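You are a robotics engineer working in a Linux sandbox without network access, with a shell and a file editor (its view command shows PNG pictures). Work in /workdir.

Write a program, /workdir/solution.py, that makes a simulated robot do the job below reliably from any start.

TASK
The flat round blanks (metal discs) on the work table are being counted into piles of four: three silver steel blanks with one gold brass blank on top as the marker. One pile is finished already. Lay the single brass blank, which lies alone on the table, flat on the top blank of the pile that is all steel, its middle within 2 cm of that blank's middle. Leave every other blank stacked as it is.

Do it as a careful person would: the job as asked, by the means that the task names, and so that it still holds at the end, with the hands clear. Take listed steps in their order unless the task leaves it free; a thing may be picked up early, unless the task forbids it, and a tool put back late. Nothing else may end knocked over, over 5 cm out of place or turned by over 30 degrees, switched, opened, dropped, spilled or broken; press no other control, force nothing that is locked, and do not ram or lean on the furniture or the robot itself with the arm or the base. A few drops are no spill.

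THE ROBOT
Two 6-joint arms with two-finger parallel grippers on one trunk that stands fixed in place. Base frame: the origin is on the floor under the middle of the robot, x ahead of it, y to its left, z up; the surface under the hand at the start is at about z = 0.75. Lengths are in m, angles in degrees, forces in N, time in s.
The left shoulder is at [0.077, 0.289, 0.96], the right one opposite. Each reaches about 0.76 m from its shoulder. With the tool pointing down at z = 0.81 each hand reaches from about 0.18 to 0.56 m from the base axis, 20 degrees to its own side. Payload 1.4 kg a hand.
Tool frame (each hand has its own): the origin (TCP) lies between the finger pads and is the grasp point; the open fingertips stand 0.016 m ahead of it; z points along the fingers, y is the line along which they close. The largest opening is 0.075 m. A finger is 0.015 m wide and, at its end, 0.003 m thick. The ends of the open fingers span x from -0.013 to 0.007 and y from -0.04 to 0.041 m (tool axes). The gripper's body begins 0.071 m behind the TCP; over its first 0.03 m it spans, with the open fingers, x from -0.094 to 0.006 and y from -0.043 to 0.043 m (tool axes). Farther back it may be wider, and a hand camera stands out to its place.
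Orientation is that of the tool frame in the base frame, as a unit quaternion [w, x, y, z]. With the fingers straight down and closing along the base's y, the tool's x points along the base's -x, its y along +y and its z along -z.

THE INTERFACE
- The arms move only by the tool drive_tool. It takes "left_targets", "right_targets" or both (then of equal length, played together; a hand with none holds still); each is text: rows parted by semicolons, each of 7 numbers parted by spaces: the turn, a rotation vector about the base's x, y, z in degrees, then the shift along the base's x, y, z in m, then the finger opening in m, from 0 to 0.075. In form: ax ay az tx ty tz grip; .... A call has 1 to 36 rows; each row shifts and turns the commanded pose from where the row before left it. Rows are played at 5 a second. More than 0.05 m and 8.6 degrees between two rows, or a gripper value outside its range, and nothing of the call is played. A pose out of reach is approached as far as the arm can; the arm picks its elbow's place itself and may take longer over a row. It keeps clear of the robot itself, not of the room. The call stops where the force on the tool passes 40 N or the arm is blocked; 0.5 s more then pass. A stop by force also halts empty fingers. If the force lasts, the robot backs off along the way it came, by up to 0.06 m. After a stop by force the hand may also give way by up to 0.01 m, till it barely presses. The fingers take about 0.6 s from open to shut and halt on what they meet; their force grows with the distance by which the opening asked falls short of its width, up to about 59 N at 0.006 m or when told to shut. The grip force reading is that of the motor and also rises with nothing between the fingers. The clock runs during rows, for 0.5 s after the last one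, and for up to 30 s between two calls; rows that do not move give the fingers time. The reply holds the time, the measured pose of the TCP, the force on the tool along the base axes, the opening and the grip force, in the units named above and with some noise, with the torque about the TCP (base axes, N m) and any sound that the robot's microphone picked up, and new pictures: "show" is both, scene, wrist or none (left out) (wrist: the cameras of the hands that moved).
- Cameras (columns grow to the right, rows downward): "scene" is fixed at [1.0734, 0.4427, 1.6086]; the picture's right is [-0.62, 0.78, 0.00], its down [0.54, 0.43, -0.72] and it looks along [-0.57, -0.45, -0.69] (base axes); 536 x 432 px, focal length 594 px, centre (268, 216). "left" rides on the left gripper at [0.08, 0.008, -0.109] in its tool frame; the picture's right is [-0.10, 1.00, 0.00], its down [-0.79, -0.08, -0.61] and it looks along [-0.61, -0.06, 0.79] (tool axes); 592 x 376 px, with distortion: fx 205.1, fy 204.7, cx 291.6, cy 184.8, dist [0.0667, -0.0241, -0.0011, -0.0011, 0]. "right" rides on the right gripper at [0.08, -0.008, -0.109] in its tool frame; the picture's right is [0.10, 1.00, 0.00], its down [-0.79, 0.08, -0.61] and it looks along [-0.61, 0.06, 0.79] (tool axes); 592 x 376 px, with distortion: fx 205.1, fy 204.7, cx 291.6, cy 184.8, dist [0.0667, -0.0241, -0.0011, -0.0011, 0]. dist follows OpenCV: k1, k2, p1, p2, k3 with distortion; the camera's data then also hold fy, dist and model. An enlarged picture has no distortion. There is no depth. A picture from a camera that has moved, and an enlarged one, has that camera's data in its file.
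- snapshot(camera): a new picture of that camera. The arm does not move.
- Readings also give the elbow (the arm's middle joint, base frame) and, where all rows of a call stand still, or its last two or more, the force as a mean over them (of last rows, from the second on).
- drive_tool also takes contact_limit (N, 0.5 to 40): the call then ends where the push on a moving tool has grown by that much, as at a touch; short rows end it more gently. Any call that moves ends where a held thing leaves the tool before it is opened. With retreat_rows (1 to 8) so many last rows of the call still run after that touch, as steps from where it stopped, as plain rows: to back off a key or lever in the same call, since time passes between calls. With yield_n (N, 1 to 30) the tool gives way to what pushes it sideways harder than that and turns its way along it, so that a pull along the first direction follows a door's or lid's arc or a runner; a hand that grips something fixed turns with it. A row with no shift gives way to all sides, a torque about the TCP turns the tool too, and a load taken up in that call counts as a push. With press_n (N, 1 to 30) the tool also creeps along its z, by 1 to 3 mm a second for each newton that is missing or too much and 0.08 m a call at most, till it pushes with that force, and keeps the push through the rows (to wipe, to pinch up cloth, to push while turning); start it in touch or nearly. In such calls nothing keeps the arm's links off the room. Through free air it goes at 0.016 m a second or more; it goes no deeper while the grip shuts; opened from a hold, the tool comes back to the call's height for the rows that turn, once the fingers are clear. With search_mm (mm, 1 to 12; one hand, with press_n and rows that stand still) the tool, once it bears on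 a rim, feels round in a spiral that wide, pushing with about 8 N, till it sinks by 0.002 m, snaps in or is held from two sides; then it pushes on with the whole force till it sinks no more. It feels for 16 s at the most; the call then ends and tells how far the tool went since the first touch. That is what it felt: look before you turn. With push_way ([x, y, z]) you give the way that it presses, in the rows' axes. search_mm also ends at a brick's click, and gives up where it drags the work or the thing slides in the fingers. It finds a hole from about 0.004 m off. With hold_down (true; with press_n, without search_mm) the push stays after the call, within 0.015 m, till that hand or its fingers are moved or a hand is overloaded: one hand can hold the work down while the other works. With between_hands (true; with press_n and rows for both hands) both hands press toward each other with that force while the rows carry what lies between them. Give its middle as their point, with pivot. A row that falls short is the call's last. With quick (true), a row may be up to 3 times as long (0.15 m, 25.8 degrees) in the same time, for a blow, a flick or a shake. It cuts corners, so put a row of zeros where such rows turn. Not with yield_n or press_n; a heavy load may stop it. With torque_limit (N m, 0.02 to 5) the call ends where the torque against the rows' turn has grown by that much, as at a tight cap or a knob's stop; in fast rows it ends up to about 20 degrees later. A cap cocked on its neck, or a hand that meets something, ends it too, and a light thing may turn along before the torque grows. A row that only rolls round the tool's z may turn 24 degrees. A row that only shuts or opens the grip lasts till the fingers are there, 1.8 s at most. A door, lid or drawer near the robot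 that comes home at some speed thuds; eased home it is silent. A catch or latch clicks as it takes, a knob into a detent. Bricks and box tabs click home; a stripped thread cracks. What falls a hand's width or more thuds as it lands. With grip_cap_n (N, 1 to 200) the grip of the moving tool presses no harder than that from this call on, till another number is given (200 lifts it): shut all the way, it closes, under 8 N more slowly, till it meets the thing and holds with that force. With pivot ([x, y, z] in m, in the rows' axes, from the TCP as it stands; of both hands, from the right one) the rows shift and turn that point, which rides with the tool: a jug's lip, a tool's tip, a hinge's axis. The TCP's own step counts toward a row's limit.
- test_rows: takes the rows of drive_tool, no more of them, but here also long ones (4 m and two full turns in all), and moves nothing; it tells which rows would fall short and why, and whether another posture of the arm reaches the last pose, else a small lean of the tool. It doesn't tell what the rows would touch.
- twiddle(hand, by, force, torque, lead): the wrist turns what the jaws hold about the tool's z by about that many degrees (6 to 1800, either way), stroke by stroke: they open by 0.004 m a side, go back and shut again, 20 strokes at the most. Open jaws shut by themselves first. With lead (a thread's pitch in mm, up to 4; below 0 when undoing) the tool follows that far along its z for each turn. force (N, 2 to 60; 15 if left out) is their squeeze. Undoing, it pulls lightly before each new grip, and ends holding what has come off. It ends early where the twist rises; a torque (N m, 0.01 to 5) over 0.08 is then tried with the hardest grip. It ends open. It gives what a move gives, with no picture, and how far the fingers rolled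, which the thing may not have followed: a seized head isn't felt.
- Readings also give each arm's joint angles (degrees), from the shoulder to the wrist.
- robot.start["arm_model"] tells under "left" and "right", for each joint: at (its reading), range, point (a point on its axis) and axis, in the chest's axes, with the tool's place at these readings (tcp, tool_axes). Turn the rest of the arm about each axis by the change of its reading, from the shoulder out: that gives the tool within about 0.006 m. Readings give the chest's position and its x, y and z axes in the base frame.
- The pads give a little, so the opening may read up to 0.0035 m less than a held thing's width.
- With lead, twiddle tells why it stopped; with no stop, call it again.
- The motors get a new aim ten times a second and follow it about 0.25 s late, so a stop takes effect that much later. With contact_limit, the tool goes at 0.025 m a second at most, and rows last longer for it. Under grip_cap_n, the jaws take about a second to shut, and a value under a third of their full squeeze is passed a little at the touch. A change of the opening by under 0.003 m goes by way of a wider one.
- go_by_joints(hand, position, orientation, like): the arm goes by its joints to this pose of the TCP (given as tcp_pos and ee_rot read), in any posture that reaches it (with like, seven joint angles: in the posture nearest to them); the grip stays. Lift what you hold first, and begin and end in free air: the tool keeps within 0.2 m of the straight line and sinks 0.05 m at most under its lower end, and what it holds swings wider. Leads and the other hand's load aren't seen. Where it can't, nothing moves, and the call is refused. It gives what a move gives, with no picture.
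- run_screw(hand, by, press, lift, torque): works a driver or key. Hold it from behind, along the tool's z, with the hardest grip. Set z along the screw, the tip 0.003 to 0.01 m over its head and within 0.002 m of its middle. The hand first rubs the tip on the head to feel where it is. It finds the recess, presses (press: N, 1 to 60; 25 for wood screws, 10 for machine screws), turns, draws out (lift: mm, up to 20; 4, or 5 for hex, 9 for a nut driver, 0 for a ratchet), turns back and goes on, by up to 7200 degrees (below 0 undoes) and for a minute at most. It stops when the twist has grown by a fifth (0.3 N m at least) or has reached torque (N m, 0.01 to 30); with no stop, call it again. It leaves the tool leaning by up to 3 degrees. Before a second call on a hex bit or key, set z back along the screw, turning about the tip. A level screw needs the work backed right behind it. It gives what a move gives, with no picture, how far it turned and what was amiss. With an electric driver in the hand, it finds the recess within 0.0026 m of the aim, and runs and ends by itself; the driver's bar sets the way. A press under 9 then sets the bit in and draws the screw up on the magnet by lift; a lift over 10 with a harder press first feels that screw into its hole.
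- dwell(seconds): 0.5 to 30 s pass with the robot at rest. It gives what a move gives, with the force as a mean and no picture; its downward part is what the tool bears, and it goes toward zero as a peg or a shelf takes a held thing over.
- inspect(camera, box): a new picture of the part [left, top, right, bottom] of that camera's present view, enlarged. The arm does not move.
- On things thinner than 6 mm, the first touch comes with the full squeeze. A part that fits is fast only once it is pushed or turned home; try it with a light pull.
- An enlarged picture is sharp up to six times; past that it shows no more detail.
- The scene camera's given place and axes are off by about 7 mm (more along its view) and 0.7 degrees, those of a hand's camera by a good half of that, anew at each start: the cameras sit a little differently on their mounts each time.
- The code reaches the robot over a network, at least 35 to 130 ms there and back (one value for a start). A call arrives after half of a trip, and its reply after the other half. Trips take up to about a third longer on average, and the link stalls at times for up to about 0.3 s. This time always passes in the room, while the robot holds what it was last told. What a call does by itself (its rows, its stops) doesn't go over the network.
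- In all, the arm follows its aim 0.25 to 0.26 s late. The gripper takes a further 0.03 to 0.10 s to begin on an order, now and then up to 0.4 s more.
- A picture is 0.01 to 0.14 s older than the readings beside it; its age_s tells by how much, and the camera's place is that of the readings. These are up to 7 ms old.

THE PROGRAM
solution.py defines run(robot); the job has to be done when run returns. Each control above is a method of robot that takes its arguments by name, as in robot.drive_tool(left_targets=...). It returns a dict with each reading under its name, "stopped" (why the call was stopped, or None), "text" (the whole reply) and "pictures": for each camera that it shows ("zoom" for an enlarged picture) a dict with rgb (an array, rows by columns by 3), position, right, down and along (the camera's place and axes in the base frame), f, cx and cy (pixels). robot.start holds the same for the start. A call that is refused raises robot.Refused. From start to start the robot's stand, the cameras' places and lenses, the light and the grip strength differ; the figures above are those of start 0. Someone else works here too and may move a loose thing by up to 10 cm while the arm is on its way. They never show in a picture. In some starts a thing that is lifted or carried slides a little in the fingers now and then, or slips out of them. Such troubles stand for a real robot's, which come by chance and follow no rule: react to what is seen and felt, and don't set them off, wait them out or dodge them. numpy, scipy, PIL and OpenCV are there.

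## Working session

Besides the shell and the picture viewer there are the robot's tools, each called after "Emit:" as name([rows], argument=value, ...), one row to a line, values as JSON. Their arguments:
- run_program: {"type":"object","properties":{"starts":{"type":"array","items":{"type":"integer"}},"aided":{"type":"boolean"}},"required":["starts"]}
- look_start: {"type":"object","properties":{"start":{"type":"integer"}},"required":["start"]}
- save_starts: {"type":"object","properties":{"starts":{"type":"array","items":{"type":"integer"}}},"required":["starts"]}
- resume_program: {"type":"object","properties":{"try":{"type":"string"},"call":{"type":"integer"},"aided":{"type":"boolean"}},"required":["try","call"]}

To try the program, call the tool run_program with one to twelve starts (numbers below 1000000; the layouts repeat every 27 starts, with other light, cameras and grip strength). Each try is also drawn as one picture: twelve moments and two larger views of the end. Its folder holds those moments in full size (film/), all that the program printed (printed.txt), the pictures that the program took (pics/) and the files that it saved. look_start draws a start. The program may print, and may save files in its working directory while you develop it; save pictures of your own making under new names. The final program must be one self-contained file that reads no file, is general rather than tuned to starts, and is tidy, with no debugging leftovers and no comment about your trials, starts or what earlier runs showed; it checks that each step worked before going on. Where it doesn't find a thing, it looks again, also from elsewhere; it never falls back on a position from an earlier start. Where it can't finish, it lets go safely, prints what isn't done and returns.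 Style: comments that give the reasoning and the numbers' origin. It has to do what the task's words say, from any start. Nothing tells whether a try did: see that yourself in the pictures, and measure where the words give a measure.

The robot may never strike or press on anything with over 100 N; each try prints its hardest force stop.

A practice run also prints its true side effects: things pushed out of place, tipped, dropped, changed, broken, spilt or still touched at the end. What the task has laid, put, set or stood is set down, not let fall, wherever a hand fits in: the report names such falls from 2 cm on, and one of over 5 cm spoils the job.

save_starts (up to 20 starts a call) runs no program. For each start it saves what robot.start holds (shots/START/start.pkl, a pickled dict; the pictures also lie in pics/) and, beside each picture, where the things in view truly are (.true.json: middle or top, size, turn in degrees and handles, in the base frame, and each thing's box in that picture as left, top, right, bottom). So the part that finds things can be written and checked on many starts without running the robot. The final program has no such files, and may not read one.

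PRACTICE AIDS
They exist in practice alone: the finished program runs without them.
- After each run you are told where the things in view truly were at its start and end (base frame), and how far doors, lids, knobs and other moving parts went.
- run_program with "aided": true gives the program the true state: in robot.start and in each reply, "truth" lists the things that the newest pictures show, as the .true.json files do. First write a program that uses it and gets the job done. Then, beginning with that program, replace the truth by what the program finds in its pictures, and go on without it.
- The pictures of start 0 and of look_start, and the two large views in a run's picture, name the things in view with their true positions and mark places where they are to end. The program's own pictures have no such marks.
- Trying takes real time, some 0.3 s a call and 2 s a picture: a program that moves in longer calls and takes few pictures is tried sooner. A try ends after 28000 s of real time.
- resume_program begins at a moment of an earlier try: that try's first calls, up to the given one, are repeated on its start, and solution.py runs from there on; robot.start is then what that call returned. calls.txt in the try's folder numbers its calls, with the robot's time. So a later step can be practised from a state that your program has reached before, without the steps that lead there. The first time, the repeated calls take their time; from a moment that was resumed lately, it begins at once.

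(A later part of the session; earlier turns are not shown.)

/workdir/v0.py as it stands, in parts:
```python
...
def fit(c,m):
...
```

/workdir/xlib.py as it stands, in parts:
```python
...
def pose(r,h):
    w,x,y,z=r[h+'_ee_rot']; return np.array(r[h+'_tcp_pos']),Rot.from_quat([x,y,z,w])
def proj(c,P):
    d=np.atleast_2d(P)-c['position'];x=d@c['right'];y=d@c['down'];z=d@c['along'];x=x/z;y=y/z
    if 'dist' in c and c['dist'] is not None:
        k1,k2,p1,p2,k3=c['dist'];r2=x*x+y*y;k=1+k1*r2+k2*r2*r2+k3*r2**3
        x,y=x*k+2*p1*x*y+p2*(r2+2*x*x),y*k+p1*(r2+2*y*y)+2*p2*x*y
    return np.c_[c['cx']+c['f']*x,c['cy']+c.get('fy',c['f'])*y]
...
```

View /workdir/m0.png

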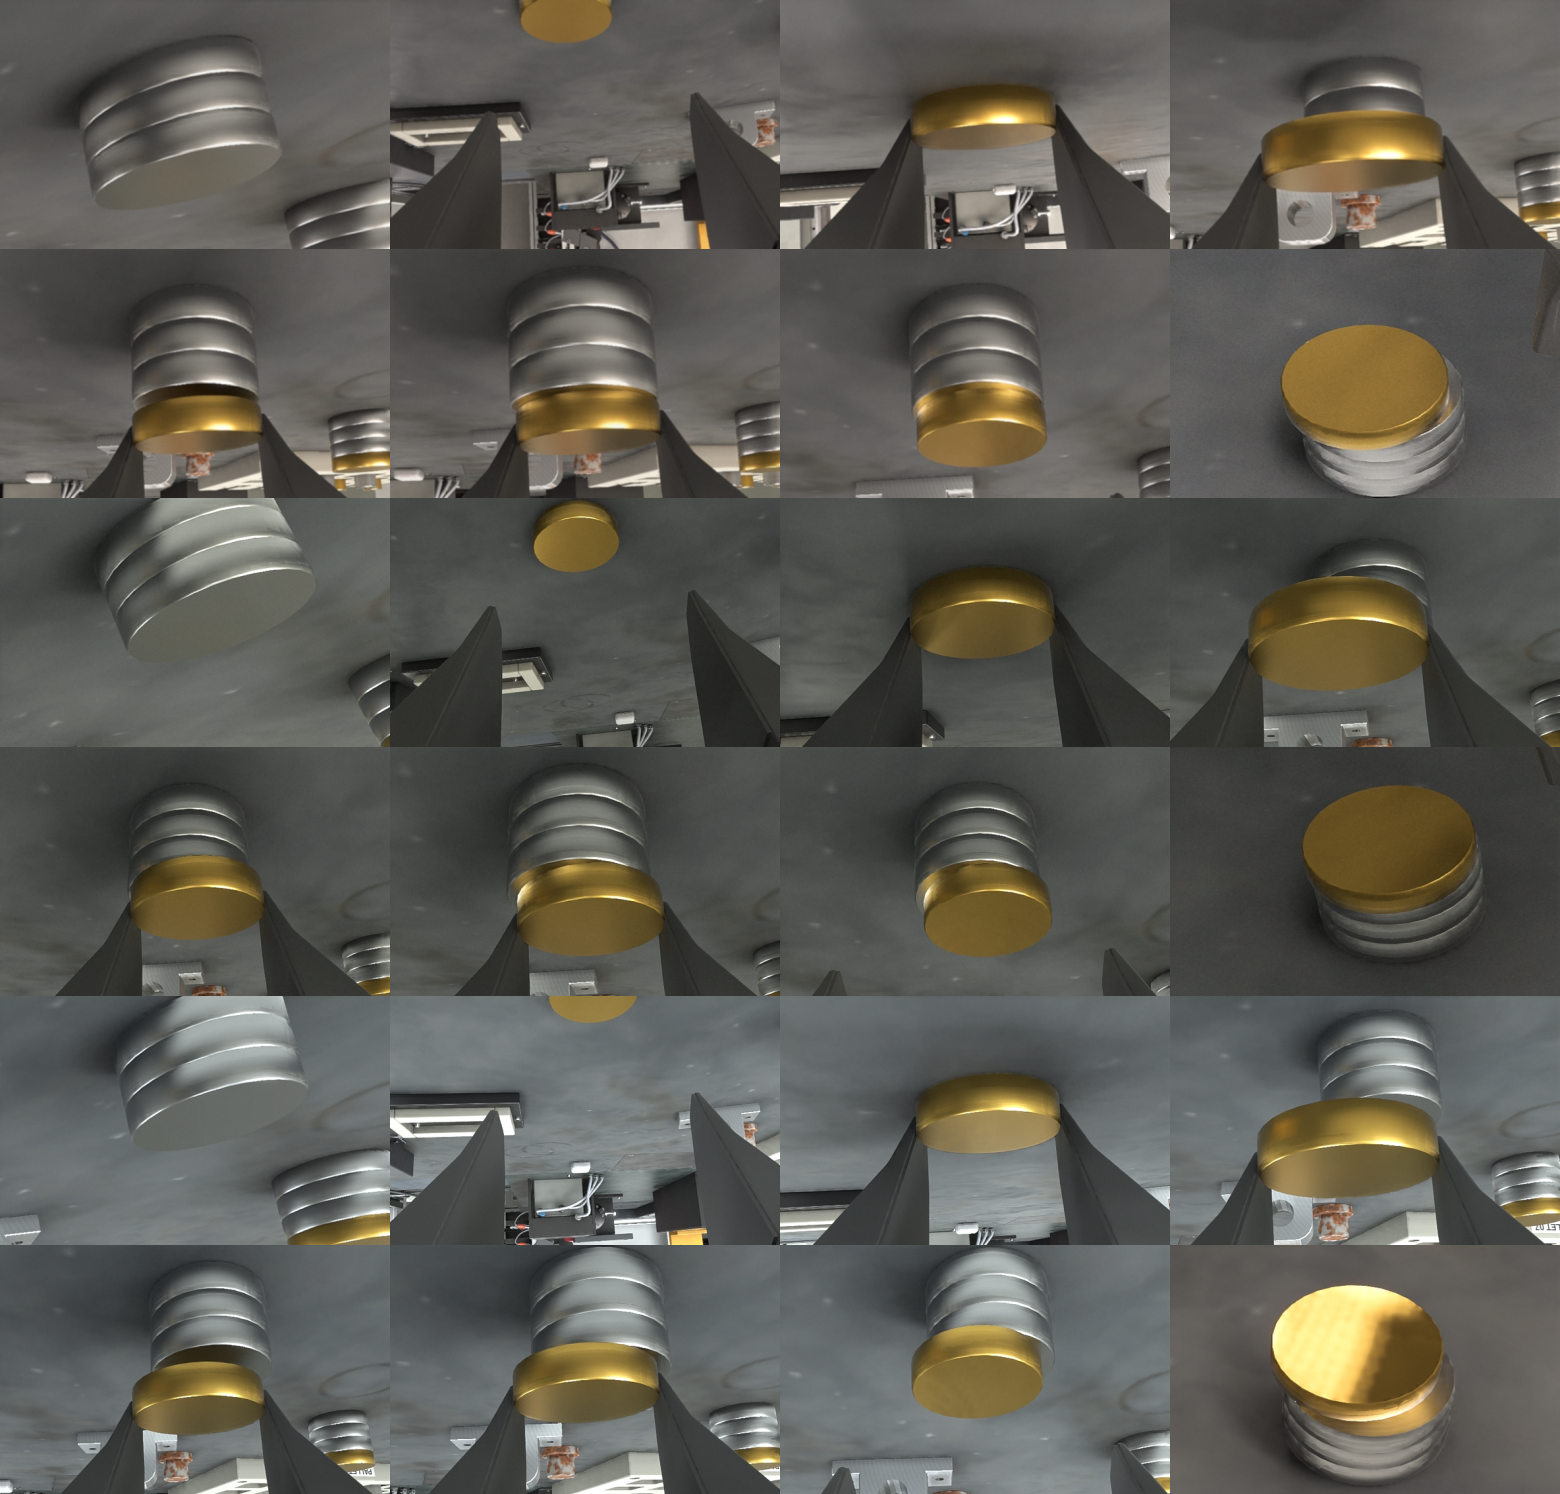

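```bash
cd /workdir; cat > an2.py <<'E'
from xlib import *
from scipy.ndimage import map_coordinates
tiles=[]
for f in ['004_start0','004_start13','004_start14']:
    L=pickle.load(open('runs/'+f+'/log.pkl','rb'))
    for tag,r in L:
        if 'left_ee_rot' in r: last=r
        if tag=='tips': break
    c=r['pictures']['zoom'];p,R=pose(last,'left')
    cam=R.inv().apply(c['position']-p)
    tip=np.array([0.002,0,0.016]);los=tip-cam;los[1]=0;los/=np.linalg.norm(los);up=np.array([-los[2],0,los[0]])
    a,b=np.meshgrid(np.arange(-.06,.06,.0001),np.arange(-.006,.024,.0001))
    P=tip+a[...,None]*[0,1,0]+b[...,None]*up
    uv=proj(c,R.apply(P.reshape(-1,3))+p).reshape(*a.shape,2).astype(np.float32)
    t=cv2.remap(c['rgb'],uv[...,0],uv[...,1],cv2.INTER_LINEAR);tiles.append(t)
    g=cv2.GaussianBlur(t.astype(np.float32).mean(2),(0,0),1.5);gx=np.gradient(g,axis=1);gy=np.gradient(g,axis=0)
    print(f,cam,up)
    if f!='004_start0':
      for side,(lo,hi) in {'-':(0,320),'+':(900,1200)}.items():
        s=''
        for row in range(20,260,15):
            i=lo+gx[row,lo:hi].argmin();j=lo+gx[row,lo:hi].argmax()
            if gx[row,j]>.7: s+=' (%.1f: %.1f %.1f)'%(b[row,0]*1e3,a[0,i]*1e3,a[0,j]*1e3)
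        print(side,s)
cv2.imwrite('m0.png',np.clip(np.vstack(tiles)*1.6,0,255).astype(np.uint8)[...,::-1])
E
python3 an2.py
```

```text
004_start0 [ 0.0807  0.008  -0.1098] [-0.848   0.     -0.5301]
004_start13 [ 0.0809  0.0077 -0.1098] [-0.8471  0.     -0.5314]
-  (-4.0: -39.7 -35.0) (-2.5: -41.0 -34.8) (-1.0: -42.3 -34.5) (0.5: -43.6 -34.3) (2.0: -45.0 -34.0) (3.5: -46.3 -33.8) (5.0: -47.6 -33.8) (6.5: -48.9 -33.9) (8.0: -50.2 -34.1) (9.5: -51.6 -34.2) (11.0: -53.2 -34.4) (12.5: -34.5 -47.7) (14.0: -34.6 -57.3) (15.5: -34.7 -59.2) (17.0: -33.2 -34.2) (18.5: -28.8 -28.3)
+  (-4.0: 40.3 43.9) (-2.5: 40.0 45.0) (-1.0: 39.8 46.2) (0.5: 39.6 47.3) (2.0: 39.4 48.5) (3.5: 39.2 49.6) (5.0: 39.1 50.7) (6.5: 39.2 51.9) (8.0: 39.3 53.0) (9.5: 39.4 54.2) (11.0: 39.5 55.5) (12.5: 39.5 57.0) (14.0: 39.6 58.8) (15.5: 39.7 49.7) (17.0: 39.7 50.4) (18.5: 39.9 51.1)
004_start14 [ 0.0797  0.0083 -0.1098] [-0.8507  0.     -0.5256]
-  (-4.0: -35.9 -35.4) (-2.5: -29.5 -34.5) (-1.0: -39.6 -34.3) (0.5: -29.0 -34.0) (2.0: -28.8 -33.7) (3.5: -28.5 -33.5) (5.0: -44.8 -33.2) (6.5: -28.8 -33.1) (8.0: -47.4 -33.2) (9.5: -48.7 -33.4) (11.0: -50.0 -33.4) (12.5: -51.3 -33.5) (14.0: -53.0 -33.7) (15.5: -54.9 -33.8) (17.0: -56.7 -33.9) (18.5: -58.7 -34.0)
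+  (-2.5: 41.1 44.8) (-1.0: 40.9 45.9) (0.5: 40.7 47.1) (2.0: 40.5 48.3) (3.5: 40.2 36.1) (5.0: 40.1 36.1) (6.5: 40.0 36.1) (8.0: 40.1 53.0) (9.5: 40.3 35.6) (11.0: 40.3 55.4) (12.5: 40.4 56.6) (14.0: 40.5 58.2) (15.5: 40.6 59.7) (17.0: 40.7 52.8) (18.5: 40.8 53.5)
```

View /workdir/m0.png

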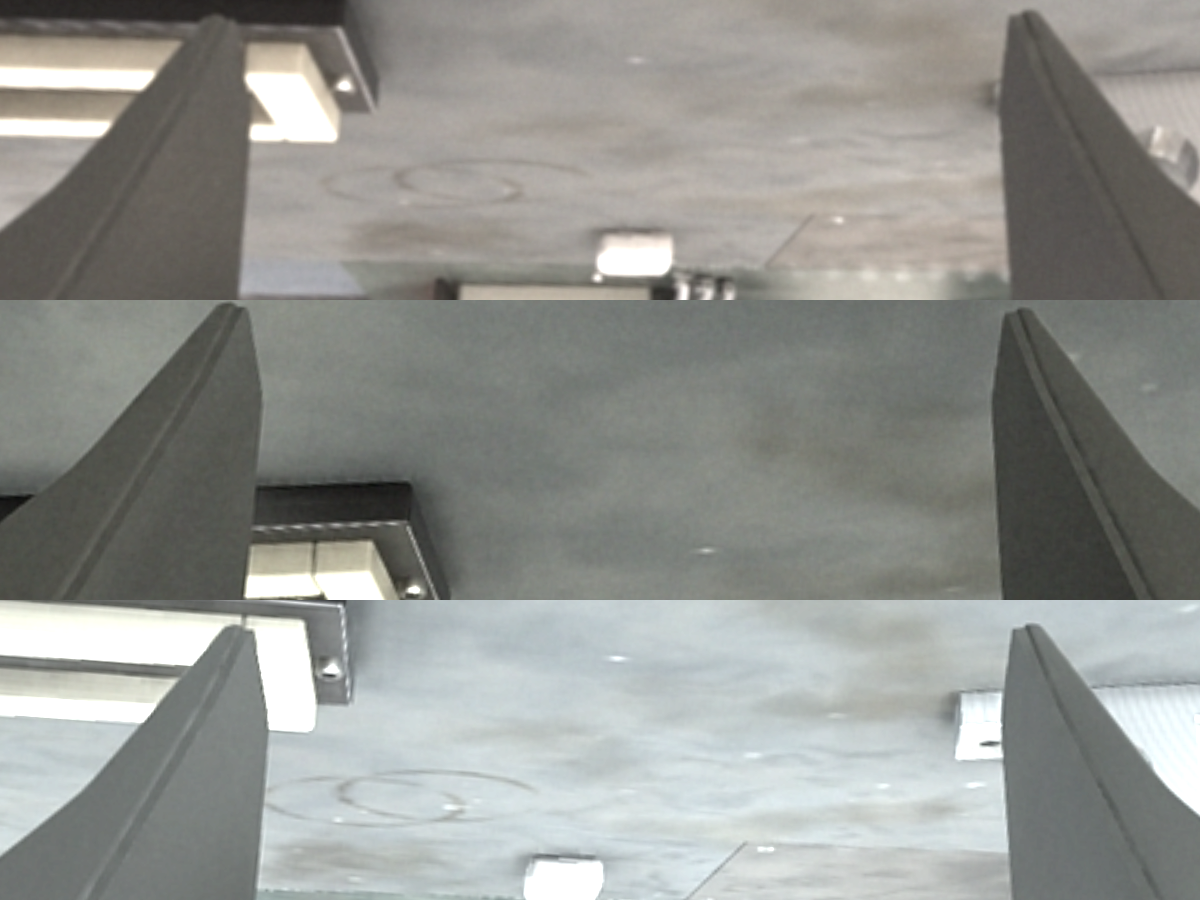

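```bash
mkdir -p /workdir/src; cd /workdir; cat > src/a_vision.py <<'E'
"""Lay the lone brass blank on the all-steel pile.

The scene camera tells roughly where blank and pile are. All fine work is steered by
the hand's camera, which sees fingertips, blank and pile in one picture, so that the
errors of the arm's readings cancel. The pile lies beyond the reach of a hand that
points straight down: the hand leans outward, and takes the blank with the same lean
that it needs at the pile, so that the blank stays level.

Lengths are in m and angles in degrees; places are in the base frame as the readings
give it, unless a comment says otherwise.
"""
from collections import namedtuple

import cv2
import numpy as np
from scipy.ndimage import map_coordinates
from scipy.optimize import least_squares
from scipy.spatial.transform import Rotation

UP = np.array([0.0, 0.0, 1.0])
TABLE_Z = 0.75        # from the robot's description; the hand's camera refines it
RADIUS = 0.025        # a blank is a disc 50 mm across ...
THICK = 0.0117        # ... and 11.7 mm thick
PILE_HEIGHT = 3 * THICK

# The fingers, in the tool frame (from the gripper's description). On a hand that leans
# outward, the corner of the fingers' ends on the camera's side is their lowest point.
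OPEN = 0.075
TIP = np.array([0.007, 0.0, 0.016])
# One open finger's outline as the hand's camera sees it: up the back, over the tip,
# along the end and down the far edge of the pad. The other finger is its mirror image.
FINGER_OUTLINE = np.array([[0.0057, 0.0465, -0.0097], [0.007, 0.0408, 0.016],
                           [0.007, 0.0378, 0.016], [-0.005, 0.0378, 0.016],
                           [-0.011, 0.0378, 0.005]])

Blank = namedtuple("Blank", "centre normal")


def unit(v):
    return v / np.linalg.norm(v, axis=-1, keepdims=True)


def level_distance(a, b):
    return float(np.linalg.norm((a - b)[:2]))


def turn_between(a, b):
    """The shortest rotation that takes direction a to direction b."""
    return Rotation.align_vectors([b], [a])[0]


def angle_between(a, b):
    return float(np.degrees(np.arccos(np.clip(unit(a) @ unit(b), -1, 1))))


# --------------------------------------------------------------------------- seeing

class View:
    """One picture, freed of distortion, with its camera."""

    def __init__(self, picture):
        self.origin = np.array(picture["position"], float)
        self.axes = unit(np.array([picture[k] for k in ("right", "down", "along")], float))
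        self.focal = np.array([picture["f"], picture.get("fy", picture["f"])], float)
        self.middle = np.array([picture["cx"], picture["cy"]], float)
        self.rgb = np.asarray(picture["rgb"], np.float32)
        self.size = np.array(self.rgb.shape[1::-1])
        if picture.get("dist") is not None:
            lens = np.diag([*self.focal, 1.0])
            lens[:2, 2] = self.middle
            maps = cv2.initUndistortRectifyMap(lens, np.array(picture["dist"], float), None, lens,
                                               tuple(map(int, self.size)), cv2.CV_32FC1)
            self.rgb = cv2.remap(self.rgb, *maps, cv2.INTER_LINEAR, borderMode=cv2.BORDER_REPLICATE)
        # Yellowness is the lead of red over blue, as a share of the brightness. Most of
        # a picture is grey, so its median is the colour cast. Brass has about 0.3, and
        # its green lies nearer to its red than that of rust or red paint does.
        red, green, blue = cv2.split(cv2.GaussianBlur(self.rgb, (0, 0), 0.8))
        total = red + green + blue + 15
        yellow, greenish = (red - blue) / total, (green - blue) / total
        yellow -= np.median(yellow)
        greenish -= np.median(greenish)
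        self.gold = (yellow > 0.12) & (greenish > 0.35 * yellow)
        self.glare = (red > 235) & (green > 215)
        self._slopes = {}

    def project(self, points):
        local = (points - self.origin) @ self.axes.T
        return local[..., :2] / np.maximum(local[..., 2:], 1e-3) * self.focal + self.middle

    def ray(self, pixels):
        """Directions through pixels, scaled to one metre of depth."""
        flat = (pixels - self.middle) / self.focal
        return flat @ self.axes[:2] + self.axes[2]

    def at_height(self, point, z):
        """Where the line of sight to a point meets the height z."""
        sight = point - self.origin
        return self.origin + sight * (z - self.origin[2]) / sight[..., 2:]

    def pixel_size(self, point):
        return max(float((point - self.origin) @ self.axes[2]), 0.01) / self.focal[0]

    def holds(self, pixels):
        return np.all((pixels >= 1) & (pixels <= self.size - 2), axis=-1)

    def sample(self, image, pixels):
        return map_coordinates(image, [pixels[..., 1], pixels[..., 0]], order=1, mode="nearest")

    def share(self, mask, points):
        """The share of these points that fall on the mask."""
        return float(self.sample(mask.astype(np.float32), self.project(points)).mean())

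    def slopes(self, blur):
        """Brightness gradients, levelled off toward 1 so that faint edges count like
        glaring ones, while the grain (the median gradient) counts little. Those of brass
        are left out: they would draw the search for steel or fingers to themselves."""
        blur = round(max(blur, 0.7), 1)
        if blur not in self._slopes:
            grey = cv2.GaussianBlur(self.rgb.mean(axis=2), (0, 0), blur)
            gy, gx = np.gradient(grey)
            strength = np.hypot(gx, gy)
            scale = 1 / (strength + 3 * np.median(strength) + 0.05)
            gold = cv2.morphologyEx(self.gold.astype(np.uint8), cv2.MORPH_OPEN, np.ones((3, 3)))
            scale[cv2.dilate(gold, np.ones((2 * int(blur) + 3,) * 2)) > 0] = 0
            self._slopes[blur] = gx * scale, gy * scale
        return self._slopes[blur]


def disc_axes(view, centres, normal):
    """Axes of discs at these centres: toward the camera in their plane, sideways, up."""
    toward = view.origin - centres
    toward = unit(toward - (toward @ normal)[..., None] * normal)
    return np.stack([toward, np.cross(normal, toward), np.broadcast_to(normal, toward.shape)], -2)


def arc(first, last, height, count, radius=RADIUS):
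    """Points of a rim in a disc's axes, between two angles (radians, 0 faces the camera)."""
    angles = np.linspace(first, last, count)
    return np.c_[radius * np.cos(angles), radius * np.sin(angles), np.full(count, height)]


def flank_angle(view, centre, normal):
    """The angle from the near side at which the line of sight grazes a disc's flank."""
    distance = np.linalg.norm(np.cross(view.origin - centre, normal))
    return np.arccos(min(RADIUS / distance, 0.9))


def face_points(view, top, normal):
    """Points spread over the top face of a disc."""
    rings = np.vstack([arc(0, 6, 0, 12, share * RADIUS) for share in (0.2, 0.5, 0.8)])
    return top + rings @ disc_axes(view, top, normal)


def blank_outline(view, centre, normal):
    """A blank's outline: far half of the top rim and both flanks (30 points), then the
    near half of the bottom rim. Its edges are rounded off by about 0.4 mm."""
    flank, rim = flank_angle(view, centre, normal), RADIUS - 0.0004
    points = [arc(flank + 0.1, 2 * np.pi - flank - 0.1, THICK / 2, 24, rim)]
    points += [arc(-flank, flank, height * THICK, 2) for height in (-0.3, 0, 0.3)]
    points.append(arc(0.1 - flank, flank - 0.1, -THICK / 2, 20, rim))
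    return centre + np.vstack(points) @ disc_axes(view, centre, normal)


def fit_blank(view, mask, guess, free_normal, skip_bottom=False):
    """Fit a blank's outline to the border of a mask. The known size gives the distance,
    and the outline's shape the slant. Returns the blank and the share of the outline
    that lies on the border; the rest is hidden or runs into something else."""
    mask = mask.astype(np.uint8)
    outside = (cv2.distanceTransform(1 - mask, cv2.DIST_L2, 5)
               - cv2.distanceTransform(mask, cv2.DIST_L2, 5))
    outside = cv2.GaussianBlur(outside, (0, 0), 0.7)
    pixel = view.pixel_size(guess.centre)
    across = disc_axes(view, guess.centre, guess.normal)[:2]
    tolerance = max(0.0007, 1.2 * pixel)

    def blank_of(x):
        return Blank(guess.centre + x[:3], unit(guess.normal + free_normal * x[3:] @ across))

    def misses(x):
        pixels = view.project(blank_outline(view, *blank_of(x))[:30 if skip_bottom else None])
        miss = np.where(view.holds(pixels), view.sample(outside, pixels) * pixel, 0.005)
        return np.r_[miss, 0.003 * x[3:]]    # the slant stays as guessed where nothing shows it

    x = np.zeros(5)
    for scale in (0.003, tolerance / 2):     # first pull in from afar, then drop the outliers
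        x = least_squares(misses, x, loss="cauchy", f_scale=scale, max_nfev=40,
                          x_scale=[0.001] * 3 + [0.02] * 2).x
    return blank_of(x), float(np.mean(np.abs(misses(x)[:-2]) < tolerance))


def gold_patches(view):
    """Masks of the gold patches. Glare bleaches a blank's top, so glare counts where it
    adjoins gold; the steel's thin highlights are rubbed out first."""
    glare = cv2.morphologyEx(view.glare.astype(np.uint8), cv2.MORPH_OPEN, np.ones((5, 5)))
    glare = view.glare & (cv2.dilate(glare, np.ones((5, 5))) > 0)
    mask = cv2.morphologyEx((view.gold | glare).astype(np.uint8), cv2.MORPH_CLOSE, np.ones((5, 5)))
    borders, _ = cv2.findContours(mask, cv2.RETR_EXTERNAL, cv2.CHAIN_APPROX_NONE)
    for border in sorted(borders, key=cv2.contourArea, reverse=True)[:12]:
        patch = cv2.drawContours(np.zeros_like(mask), [border], -1, 1, cv2.FILLED) > 0
        if patch.sum() >= 60 and view.gold[patch].mean() > 0.08:
            yield patch


def find_blanks(view, normal, free_normal=False, least_share=0.7):
    """All gold things in a picture that have a blank's outline, the best first."""
    found = []
    for patch in gold_patches(view):
        pixels = np.argwhere(patch)[:, ::-1].astype(np.float32)
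        middle, sides, _ = cv2.minAreaRect(pixels)
        centre = view.origin + view.ray(np.array(middle)) * 2 * RADIUS * view.focal[0] / max(sides)
        blank, share = fit_blank(view, patch, Blank(centre, normal), free_normal)
        face = face_points(view, blank.centre + THICK / 2 * blank.normal, blank.normal)
        if share >= least_share and view.share(view.gold | view.glare, face) >= least_share:
            found.append((share, blank))
    return [blank for _, blank in sorted(found, key=lambda pair: -pair[0])]


def follow_blank(view, guess, on_steel):
    """The blank that is expected at about `guess`, or None. Steel just under it mirrors
    its gold, so there the bottom rim is left out and the slant taken as known."""
    expected = view.project(face_points(view, guess.centre, guess.normal))
    patches = [(view.sample(patch.astype(np.float32), expected).mean(), patch)
               for patch in gold_patches(view)]
    if not patches:
        return None
    overlap, patch = max(patches, key=lambda pair: pair[0])
    if overlap == 0:
        return None
    blank, share = fit_blank(view, patch, guess, not on_steel, skip_bottom=on_steel)
    return blank if share >= 0.6 else None


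def edge_scores(view, starts, ends, signed, blur):
    """How well the picture's edges run along short strokes in space (last but one axis):
    about 0 for clutter, toward 1 for a match. A signed stroke must have the brighter side
    on its right in the picture."""
    first, last = view.project(starts), view.project(ends)
    pixels, along = (first + last) / 2, unit(last - first + 1e-9)
    gx, gy = (view.sample(image, pixels) for image in view.slopes(blur))
    across = gy * along[..., 0] - gx * along[..., 1]
    astray = np.abs(gx * along[..., 0] + gy * along[..., 1])
    return (np.where(signed, across, np.abs(across)) - astray) * view.holds(pixels)


def climb(score, view, start, blur, last_blur):
    """Move a point uphill on score(points, blur), on ever sharper pictures (blur in m).
    Steps along the line of sight are longer, as they change the picture less."""
    sight = unit(start - view.origin)
    side = unit(np.cross(sight, view.axes[1]))
    steps = np.mgrid[-1:2, -1:2, -1:2].reshape(3, -1).T @ [side, np.cross(sight, side), 5 * sight]
    point = start
    while True:
        for stride in (blur, blur / 3):
            for _ in range(8):
                scores = score(point + stride * steps, blur)
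                if scores.max() <= scores[len(steps) // 2]:
                    break
                point = point + stride * steps[scores.argmax()]
        if blur <= last_blur:
            return point, float(score(point[None], blur)[0])
        blur = max(blur / 2, last_blur)


def peaks(points, scores, apart, count):
    """The best few points that lie apart from each other."""
    found = []
    while len(found) < count and len(points):
        found.append(points[scores.argmax()])
        keep = np.linalg.norm(points - found[-1], axis=1) > apart
        points, scores = points[keep], scores[keep]
    return found


def pile_strokes(view, top, normal):
    """Edges of a pile of three in a disc's axes, from the middle of its top: top rim,
    flanks, and last the two seams (24 strokes). Steel is about as grey as the table, but
    the seams always show: a bright rounded edge under the dark foot of the next blank."""
    flank, rim = flank_angle(view, top, normal), RADIUS - 0.0004
    lines = [arc(0, 2 * np.pi, 0, 29, rim)]
    lines += [np.vstack([arc(angle, angle, z, 1) for z in np.linspace(-PILE_HEIGHT + 0.003, 0, 9)])
              for angle in (-flank, flank)]
    lines += [arc(0.2 - flank, flank - 0.2, -k * THICK, 13, rim) for k in (1, 2)]
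    starts, ends = (np.vstack([line[part] for line in lines]) for part in (np.s_[:-1], np.s_[1:]))
    return starts, ends, np.arange(len(starts)) >= len(starts) - 24


def pile_scores(view, tops, normal, blur, part=np.s_[:]):
    """How much places look like the middle of the top of a pile of three."""
    starts, ends, signed = (a[part] for a in pile_strokes(view, tops.mean(axis=0), normal))
    axes = disc_axes(view, tops, normal)
    return edge_scores(view, tops[:, None] + starts @ axes, tops[:, None] + ends @ axes, signed,
                       blur / view.pixel_size(tops.mean(axis=0))).mean(axis=1)


def fit_pile(view, guess, normal, spread, height_spread):
    """The middle of the pile's top near a guess, and its score."""
    level = np.arange(-spread, spread + 1e-4, 0.002)
    rise = np.arange(-height_spread, height_spread + 1e-4, 0.002)
    tops = guess + np.stack(np.meshgrid(level, level, rise), -1).reshape(-1, 3)
    finest = max(0.00035, 0.7 * view.pixel_size(guess))

    def score(points, blur):
        # Staying within the heights searched keeps the fit from taking one seam for the next.
        beyond = np.abs(points[:, 2] - guess[2]) > height_spread + 0.002
        return pile_scores(view, points, normal, blur) - beyond

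    fits = [climb(score, view, top, 0.001, finest)
            for top in peaks(tops, score(tops, 0.0012), 0.006, 5)]
    return max(fits, key=lambda fit: fit[1])


def pile_candidates(view, heights, wanted):
    """Likely piles of three with no gold on top in a whole picture, the best first."""
    pixels = np.mgrid[0:view.size[0]:2, 0:view.size[1]:2].reshape(2, -1).T
    rays = view.ray(pixels.astype(float))
    sights = view.origin + rays[rays[:, 2] < -0.15]
    found = []
    for z in heights:
        tops = view.at_height(sights, z)
        tops = tops[wanted(tops)]
        if not len(tops):
            continue
        pixel = view.pixel_size(tops.mean(axis=0))
        scores = np.concatenate([pile_scores(view, chunk, UP, 1.2 * pixel, np.s_[:44])
                                 for chunk in np.array_split(tops, len(tops) // 3000 + 1)])
        for top in peaks(tops, scores, 0.01, 20):
            near = top + view.pixel_size(top) * np.mgrid[-3:3.1:0.5, -3:3.1:0.5, 0:1].reshape(3, -1).T
            scores = pile_scores(view, near, UP, 0)
            if view.share(view.gold, face_points(view, top, UP)) < 0.25:
                found.append((*near[scores.argmax()], scores.max()))
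    found = np.reshape(found, (-1, 4))
    return peaks(found[:, :3], found[:, 3], 2 * RADIUS, 3)


def fit_fingers(view, position, rotation):
    """How far the open fingers seem to lie from their place in the tool frame, through
    the camera's sitting askew on its mount, and the score of the match."""
    line = np.vstack([np.linspace(a, b, count, endpoint=False) for a, b, count
                      in zip(FINGER_OUTLINE, FINGER_OUTLINE[1:], (12, 4, 5, 5))])
    lines = line, (line * [1, -1, 1])[::-1]
    starts, ends = (rotation.apply(np.vstack([each[part] for each in lines]) - TIP)
                    for part in (np.s_[1:], np.s_[:-1]))
    tip = position + rotation.apply(TIP)

    def score(tips, blur):
        return edge_scores(view, tips[:, None] + starts, tips[:, None] + ends, True,
                           blur / view.pixel_size(tip)).mean(axis=1)

    # The mount is off by about 4 mm; search twice as far.
    tips = tip + np.mgrid[-8:9, -8:9, -8:9:2].reshape(3, -1).T * 0.001
    seen, match = climb(score, view, tips[score(tips, 0.001).argmax()], 0.0006, 0.0003)
    return rotation.inv().apply(seen - tip), match
E
cat > t_scene.py <<'E'
import sys,time,pickle,json
exec(open('src/a_vision.py').read())
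np.set_printoptions(precision=1,suppress=True,linewidth=160)
def wanted(P): return (P[...,0]>0.2)&(np.hypot(P[...,0]-.06,np.abs(P[...,1])-.3)<0.72)
bad=0;out=[]
for s in map(int,sys.argv[1:]):
    d=pickle.load(open(f'shots/{s}/start.pkl','rb'));th=json.load(open(f'shots/{s}/pics/000_scene.true.json'))['things']
    B=np.array([t['centre'] for t in th if t['name']=='brass blank' and t['centre'][0]<.75][0]);S=np.array([t['centre'] for t in th if t['name']=='steel blank' and t['centre'][0]<.75][0]);S[2]=.785
    t0=time.time();v=View(d['pictures']['scene'])
    bl=[b for b in find_blanks(v,UP,least_share=0.5)];bl=[b for b in bl if abs(b.centre[2]-.756)<.1]
    ps=pile_candidates(v,[.785],wanted)
    eb=[(v.at_height(b.centre,.756)-B)[:2]*1e3 for b in bl];sc=[pile_scores(v,p[None],UP,0)[0] for p in ps]
    ok=len(eb)==1 and np.linalg.norm(eb[0])<30 and np.linalg.norm(ps[0]-S)<.03
    out.append((np.linalg.norm(eb[0]) if eb else -1,(bl[0].centre[2]-.756)*1e3 if eb else 0,np.linalg.norm(ps[0]-S)*1e3,sc[0]*100,sc[1]*100,time.time()-t0))
    if not ok or sc[0]-sc[1]<.1: print(s,eb,[round((b.centre[2]-.756)*1e3) for b in bl],[(p-S)[:2]*1e3 for p in ps],np.array(sc)*100)
out=np.array(out);print('blank err, dz, pile err, best, second, time');print(out.min(0),np.median(out,0),out.max(0))
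E
python3 t_scene.py $(seq 0 39)
```

```text
0 [array([ 6.3, 10. ]), array([-345.3, -760.7])] [-18, 50] [array([5.5, 9.6]), array([-435.3, -666.6]), array([-177.6,  299.1])] [33.2 19.8 19.1]
2 [array([-0.8, -6.5]), array([-372.2, -811.2])] [-12, 9] [array([ 0.1, -7.3]), array([-168.4,  138.1]), array([-255. ,    9.5])] [36.  23.6 17.9]
5 [array([-6.6, 11. ])] [-19] [array([-124.1,  -91.1]), array([-5.4,  8.1]), array([ -98.9, -322.9])] [47.1 34.4 21.1]
6 [array([ 4.1, 21.1]), array([-598. , -810.9])] [-19, -28] [array([ 2.4, 19.4]), array([ -70.3, -297.6]), array([-344.3, -706.1])] [42.5 27.1 22.7]
7 [array([1.3, 0.9]), array([-336.4, -758. ])] [-15, 33] [array([-0.1,  1. ]), array([-155.6,  128.5]), array([-436.8, -113.8])] [35.9 30.  20.5]
12 [array([13.8,  3.2])] [-11] [array([11.2,  2.1]), array([ -44.4, -316.1]), array([-101.5, -354.9])] [27.9 24.9 15.2]
13 [array([-12.9,   2.7]), array([-414.7, -819.4]), array([-686.6, -826.7])] [-6, -91, 69] [array([-9.6,  2.3]), array([-219.9,  126.5]), array([-137.8,  148.2])] [37.2 13.1 12.6]
14 [array([2.9, 0.2])] [-18] [array([-115.5, -103.4]), array([ 1.4, -0. ]), array([ -54.8, -319.5])] [58.9 31.9 19.6]
16 [array([ 6.7, 10. ])] [-4] [array([ 7. , 10.1]), array([ -60.3, -301. ]), array([-106.4, -346.8])] [34.  28.  17.3]
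17 [array([  5.7, -14.7]), array([-660.2, -871.2])] [-3, 85] [array([  7.9, -11. ]), array([-132.6,  127.3]), array([-228.8,  100. ])] [43.6 14.9 14.1]
20 [array([-1.6,  1.8]), array([-642.3, -804.9])] [-6, 15] [array([-1. ,  1.2]), array([ -73.8, -317. ]), array([-181.6,   83.9])] [44.9 14.  13.6]
24 [array([2.2, 4.6])] [9] [array([4.6, 6.4]), array([ -62.3, -305.9]), array([ -87.1, -351.5])] [32.6 28.7 23.5]
26 [array([8.5, 0.4])] [0] [array([11.3, -0.3]), array([-228.8,   -6.9]), array([-304.2,   -3.3])] [24.8 18.5 16.7]
37 [array([1.2, 6.9]), array([-642.8, -808.9])] [-3, -3] [array([1.7, 8.5]), array([-444.8,  -60.9]), array([ -85.3, -344. ])] [39.2 19.5 16.7]
39 [array([ 0.8, 11. ]), array([-341.4, -738.3])] [-25, -1] [array([-2.5,  8.1]), array([-449.8,  110.8]), array([ -87.3, -332.9])] [39.5 24.5 18. ]
blank err, dz, pile err, best, second, time
[  1.3 -25.    1.1  24.8  13.1   0.6] [10.9 -5.7  9.7 41.  19.8  0.8] [ 23.6  26.6 155.   64.4  34.4   1.1]
```

```bash
cd /workdir; cat > t_hand.py <<'E'
import sys,time,pickle,json
from xlib import pose
exec(open('src/a_vision.py').read())
np.set_printoptions(precision=1,suppress=True,linewidth=160)
for f in sys.argv[1:]:
    L=pickle.load(open(f+'/log.pkl','rb'));print(f)
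    S=np.array([t['centre'] for t in L[0][1]['truth'] if t['name']=='steel blank' and t['centre'][0]<.75][0]);S[2]=.785
    seen=set()
    for tag,r in L:
        if 'left_ee_rot' in r: p,R=pose(r,'left')
        if 'full' in tag or 'zoom' not in r.get('pictures',{}): continue
        v=View(r['pictures']['zoom']);t0=time.time()
        Bt=[t['centre'] for t in r['truth'] if t['name']=='brass blank' and t['centre'][0]<.75];Bt=np.array(Bt[0]) if Bt else np.full(3,np.nan)
        if tag=='tips': o,m=fit_fingers(v,p,R);print(' tips',o*1e3,round(m,2))
        if tag in('b_far','b_near','b_low','b_lift') and tag not in seen:
            seen.add(tag);b=find_blanks(v,UP,True)[0];print(' ',tag,(b.centre-Bt)*1e3,np.degrees(b.normal[:2]))
            if tag=='b_low' or tag=='b_far': up=b.normal;off=b.centre-Bt
            if tag=='b_lift': held=Blank(R.inv().apply(b.centre-p),R.inv().apply(b.normal))
        if tag[:2]=='p_':
            top,sc=fit_pile(v,S+off,up,.02,.006 if tag!='p_side' else .012);s=''
            if tag in('p_over','p_set','p_back'):
                g=Blank(p+R.apply(held.centre),R.apply(held.normal))
                b=follow_blank(v,g,True);b2=follow_blank(v,g,False)
                s=('rel err',(b.centre-top-Bt+S)*1e3,'slide',(b.centre-g.centre)*1e3,'free',(b2.centre-g.centre)*1e3,round(angle_between(b2.normal,g.normal),1)) if b and b2 else (b,b2)
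            if tag=='p_done':
                b=follow_blank(v,Blank(top+up*THICK/2,up),True);s=('rel err',(b.centre-top-Bt+S)*1e3)
            print(' ',tag,(top-S)*1e3,round(sc,2),*s)
E
python3 t_hand.py runs/004_start0 runs/004_start13 runs/004_start14 | sed 's/  */ /g'
```

```text
runs/004_start0
 b_far [ 2. -9.1 7.1] [-2. 1.5]
 p_side [ 0. -7. 9.8] 0.64
 tips [ 3. 10.7 -5.5] 0.04
 b_near [ 0.5 -8.9 6.8] [-1.9 1.5]
 b_low [ 1.9 -7.5 5.4] [-0.7 1.8]Traceback (most recent call last):
  File "/workdir/t_hand.py", line 16, in <module>
    seen.add(tag);b=find_blanks(v,UP,True)[0];print(' ',tag,(b.centre-Bt)*1e3,np.degrees(b.normal[:2]))
                    ~~~~~~~~~~~~~~~~~~~~~~^^^
IndexError: list index out of range
```

```bash
cd /workdir; cat > t_mask.py <<'E'
import sys,pickle
exec(open('src/a_vision.py').read())
ims=[]
for a in sys.argv[1:]:
    f,t,*k=a.split(':');L=pickle.load(open('runs/'+f+'/log.pkl','rb'))
    r=[r for tag,r in L if tag==t][int(k[0]) if k else 0];v=View(list(r['pictures'].values())[0]);im=v.rgb.astype(np.uint8).copy()
    for p in gold_patches(v):
        cv2.drawContours(im,cv2.findContours(p.astype(np.uint8),cv2.RETR_EXTERNAL,cv2.CHAIN_APPROX_NONE)[0],-1,(0,0,255),1)
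    for b in find_blanks(v,UP,True,0.0)[:1]:
        for u in v.project(blank_outline(v,*b)): cv2.circle(im,tuple(map(int,u.round())),1,(255,0,0),-1)
    ims.append(cv2.resize(im,(592,380)))
while len(ims)%2: ims.append(ims[0]*0)
cv2.imwrite('m0.png',np.vstack([np.hstack(ims[i:i+2]) for i in range(0,len(ims),2)])[...,::-1])
E
python3 t_mask.py 004_start0:b_lift 004_start0:b_low 004_start0:b_near 004_start0:b_held:-1
```

```text
(no output)
```

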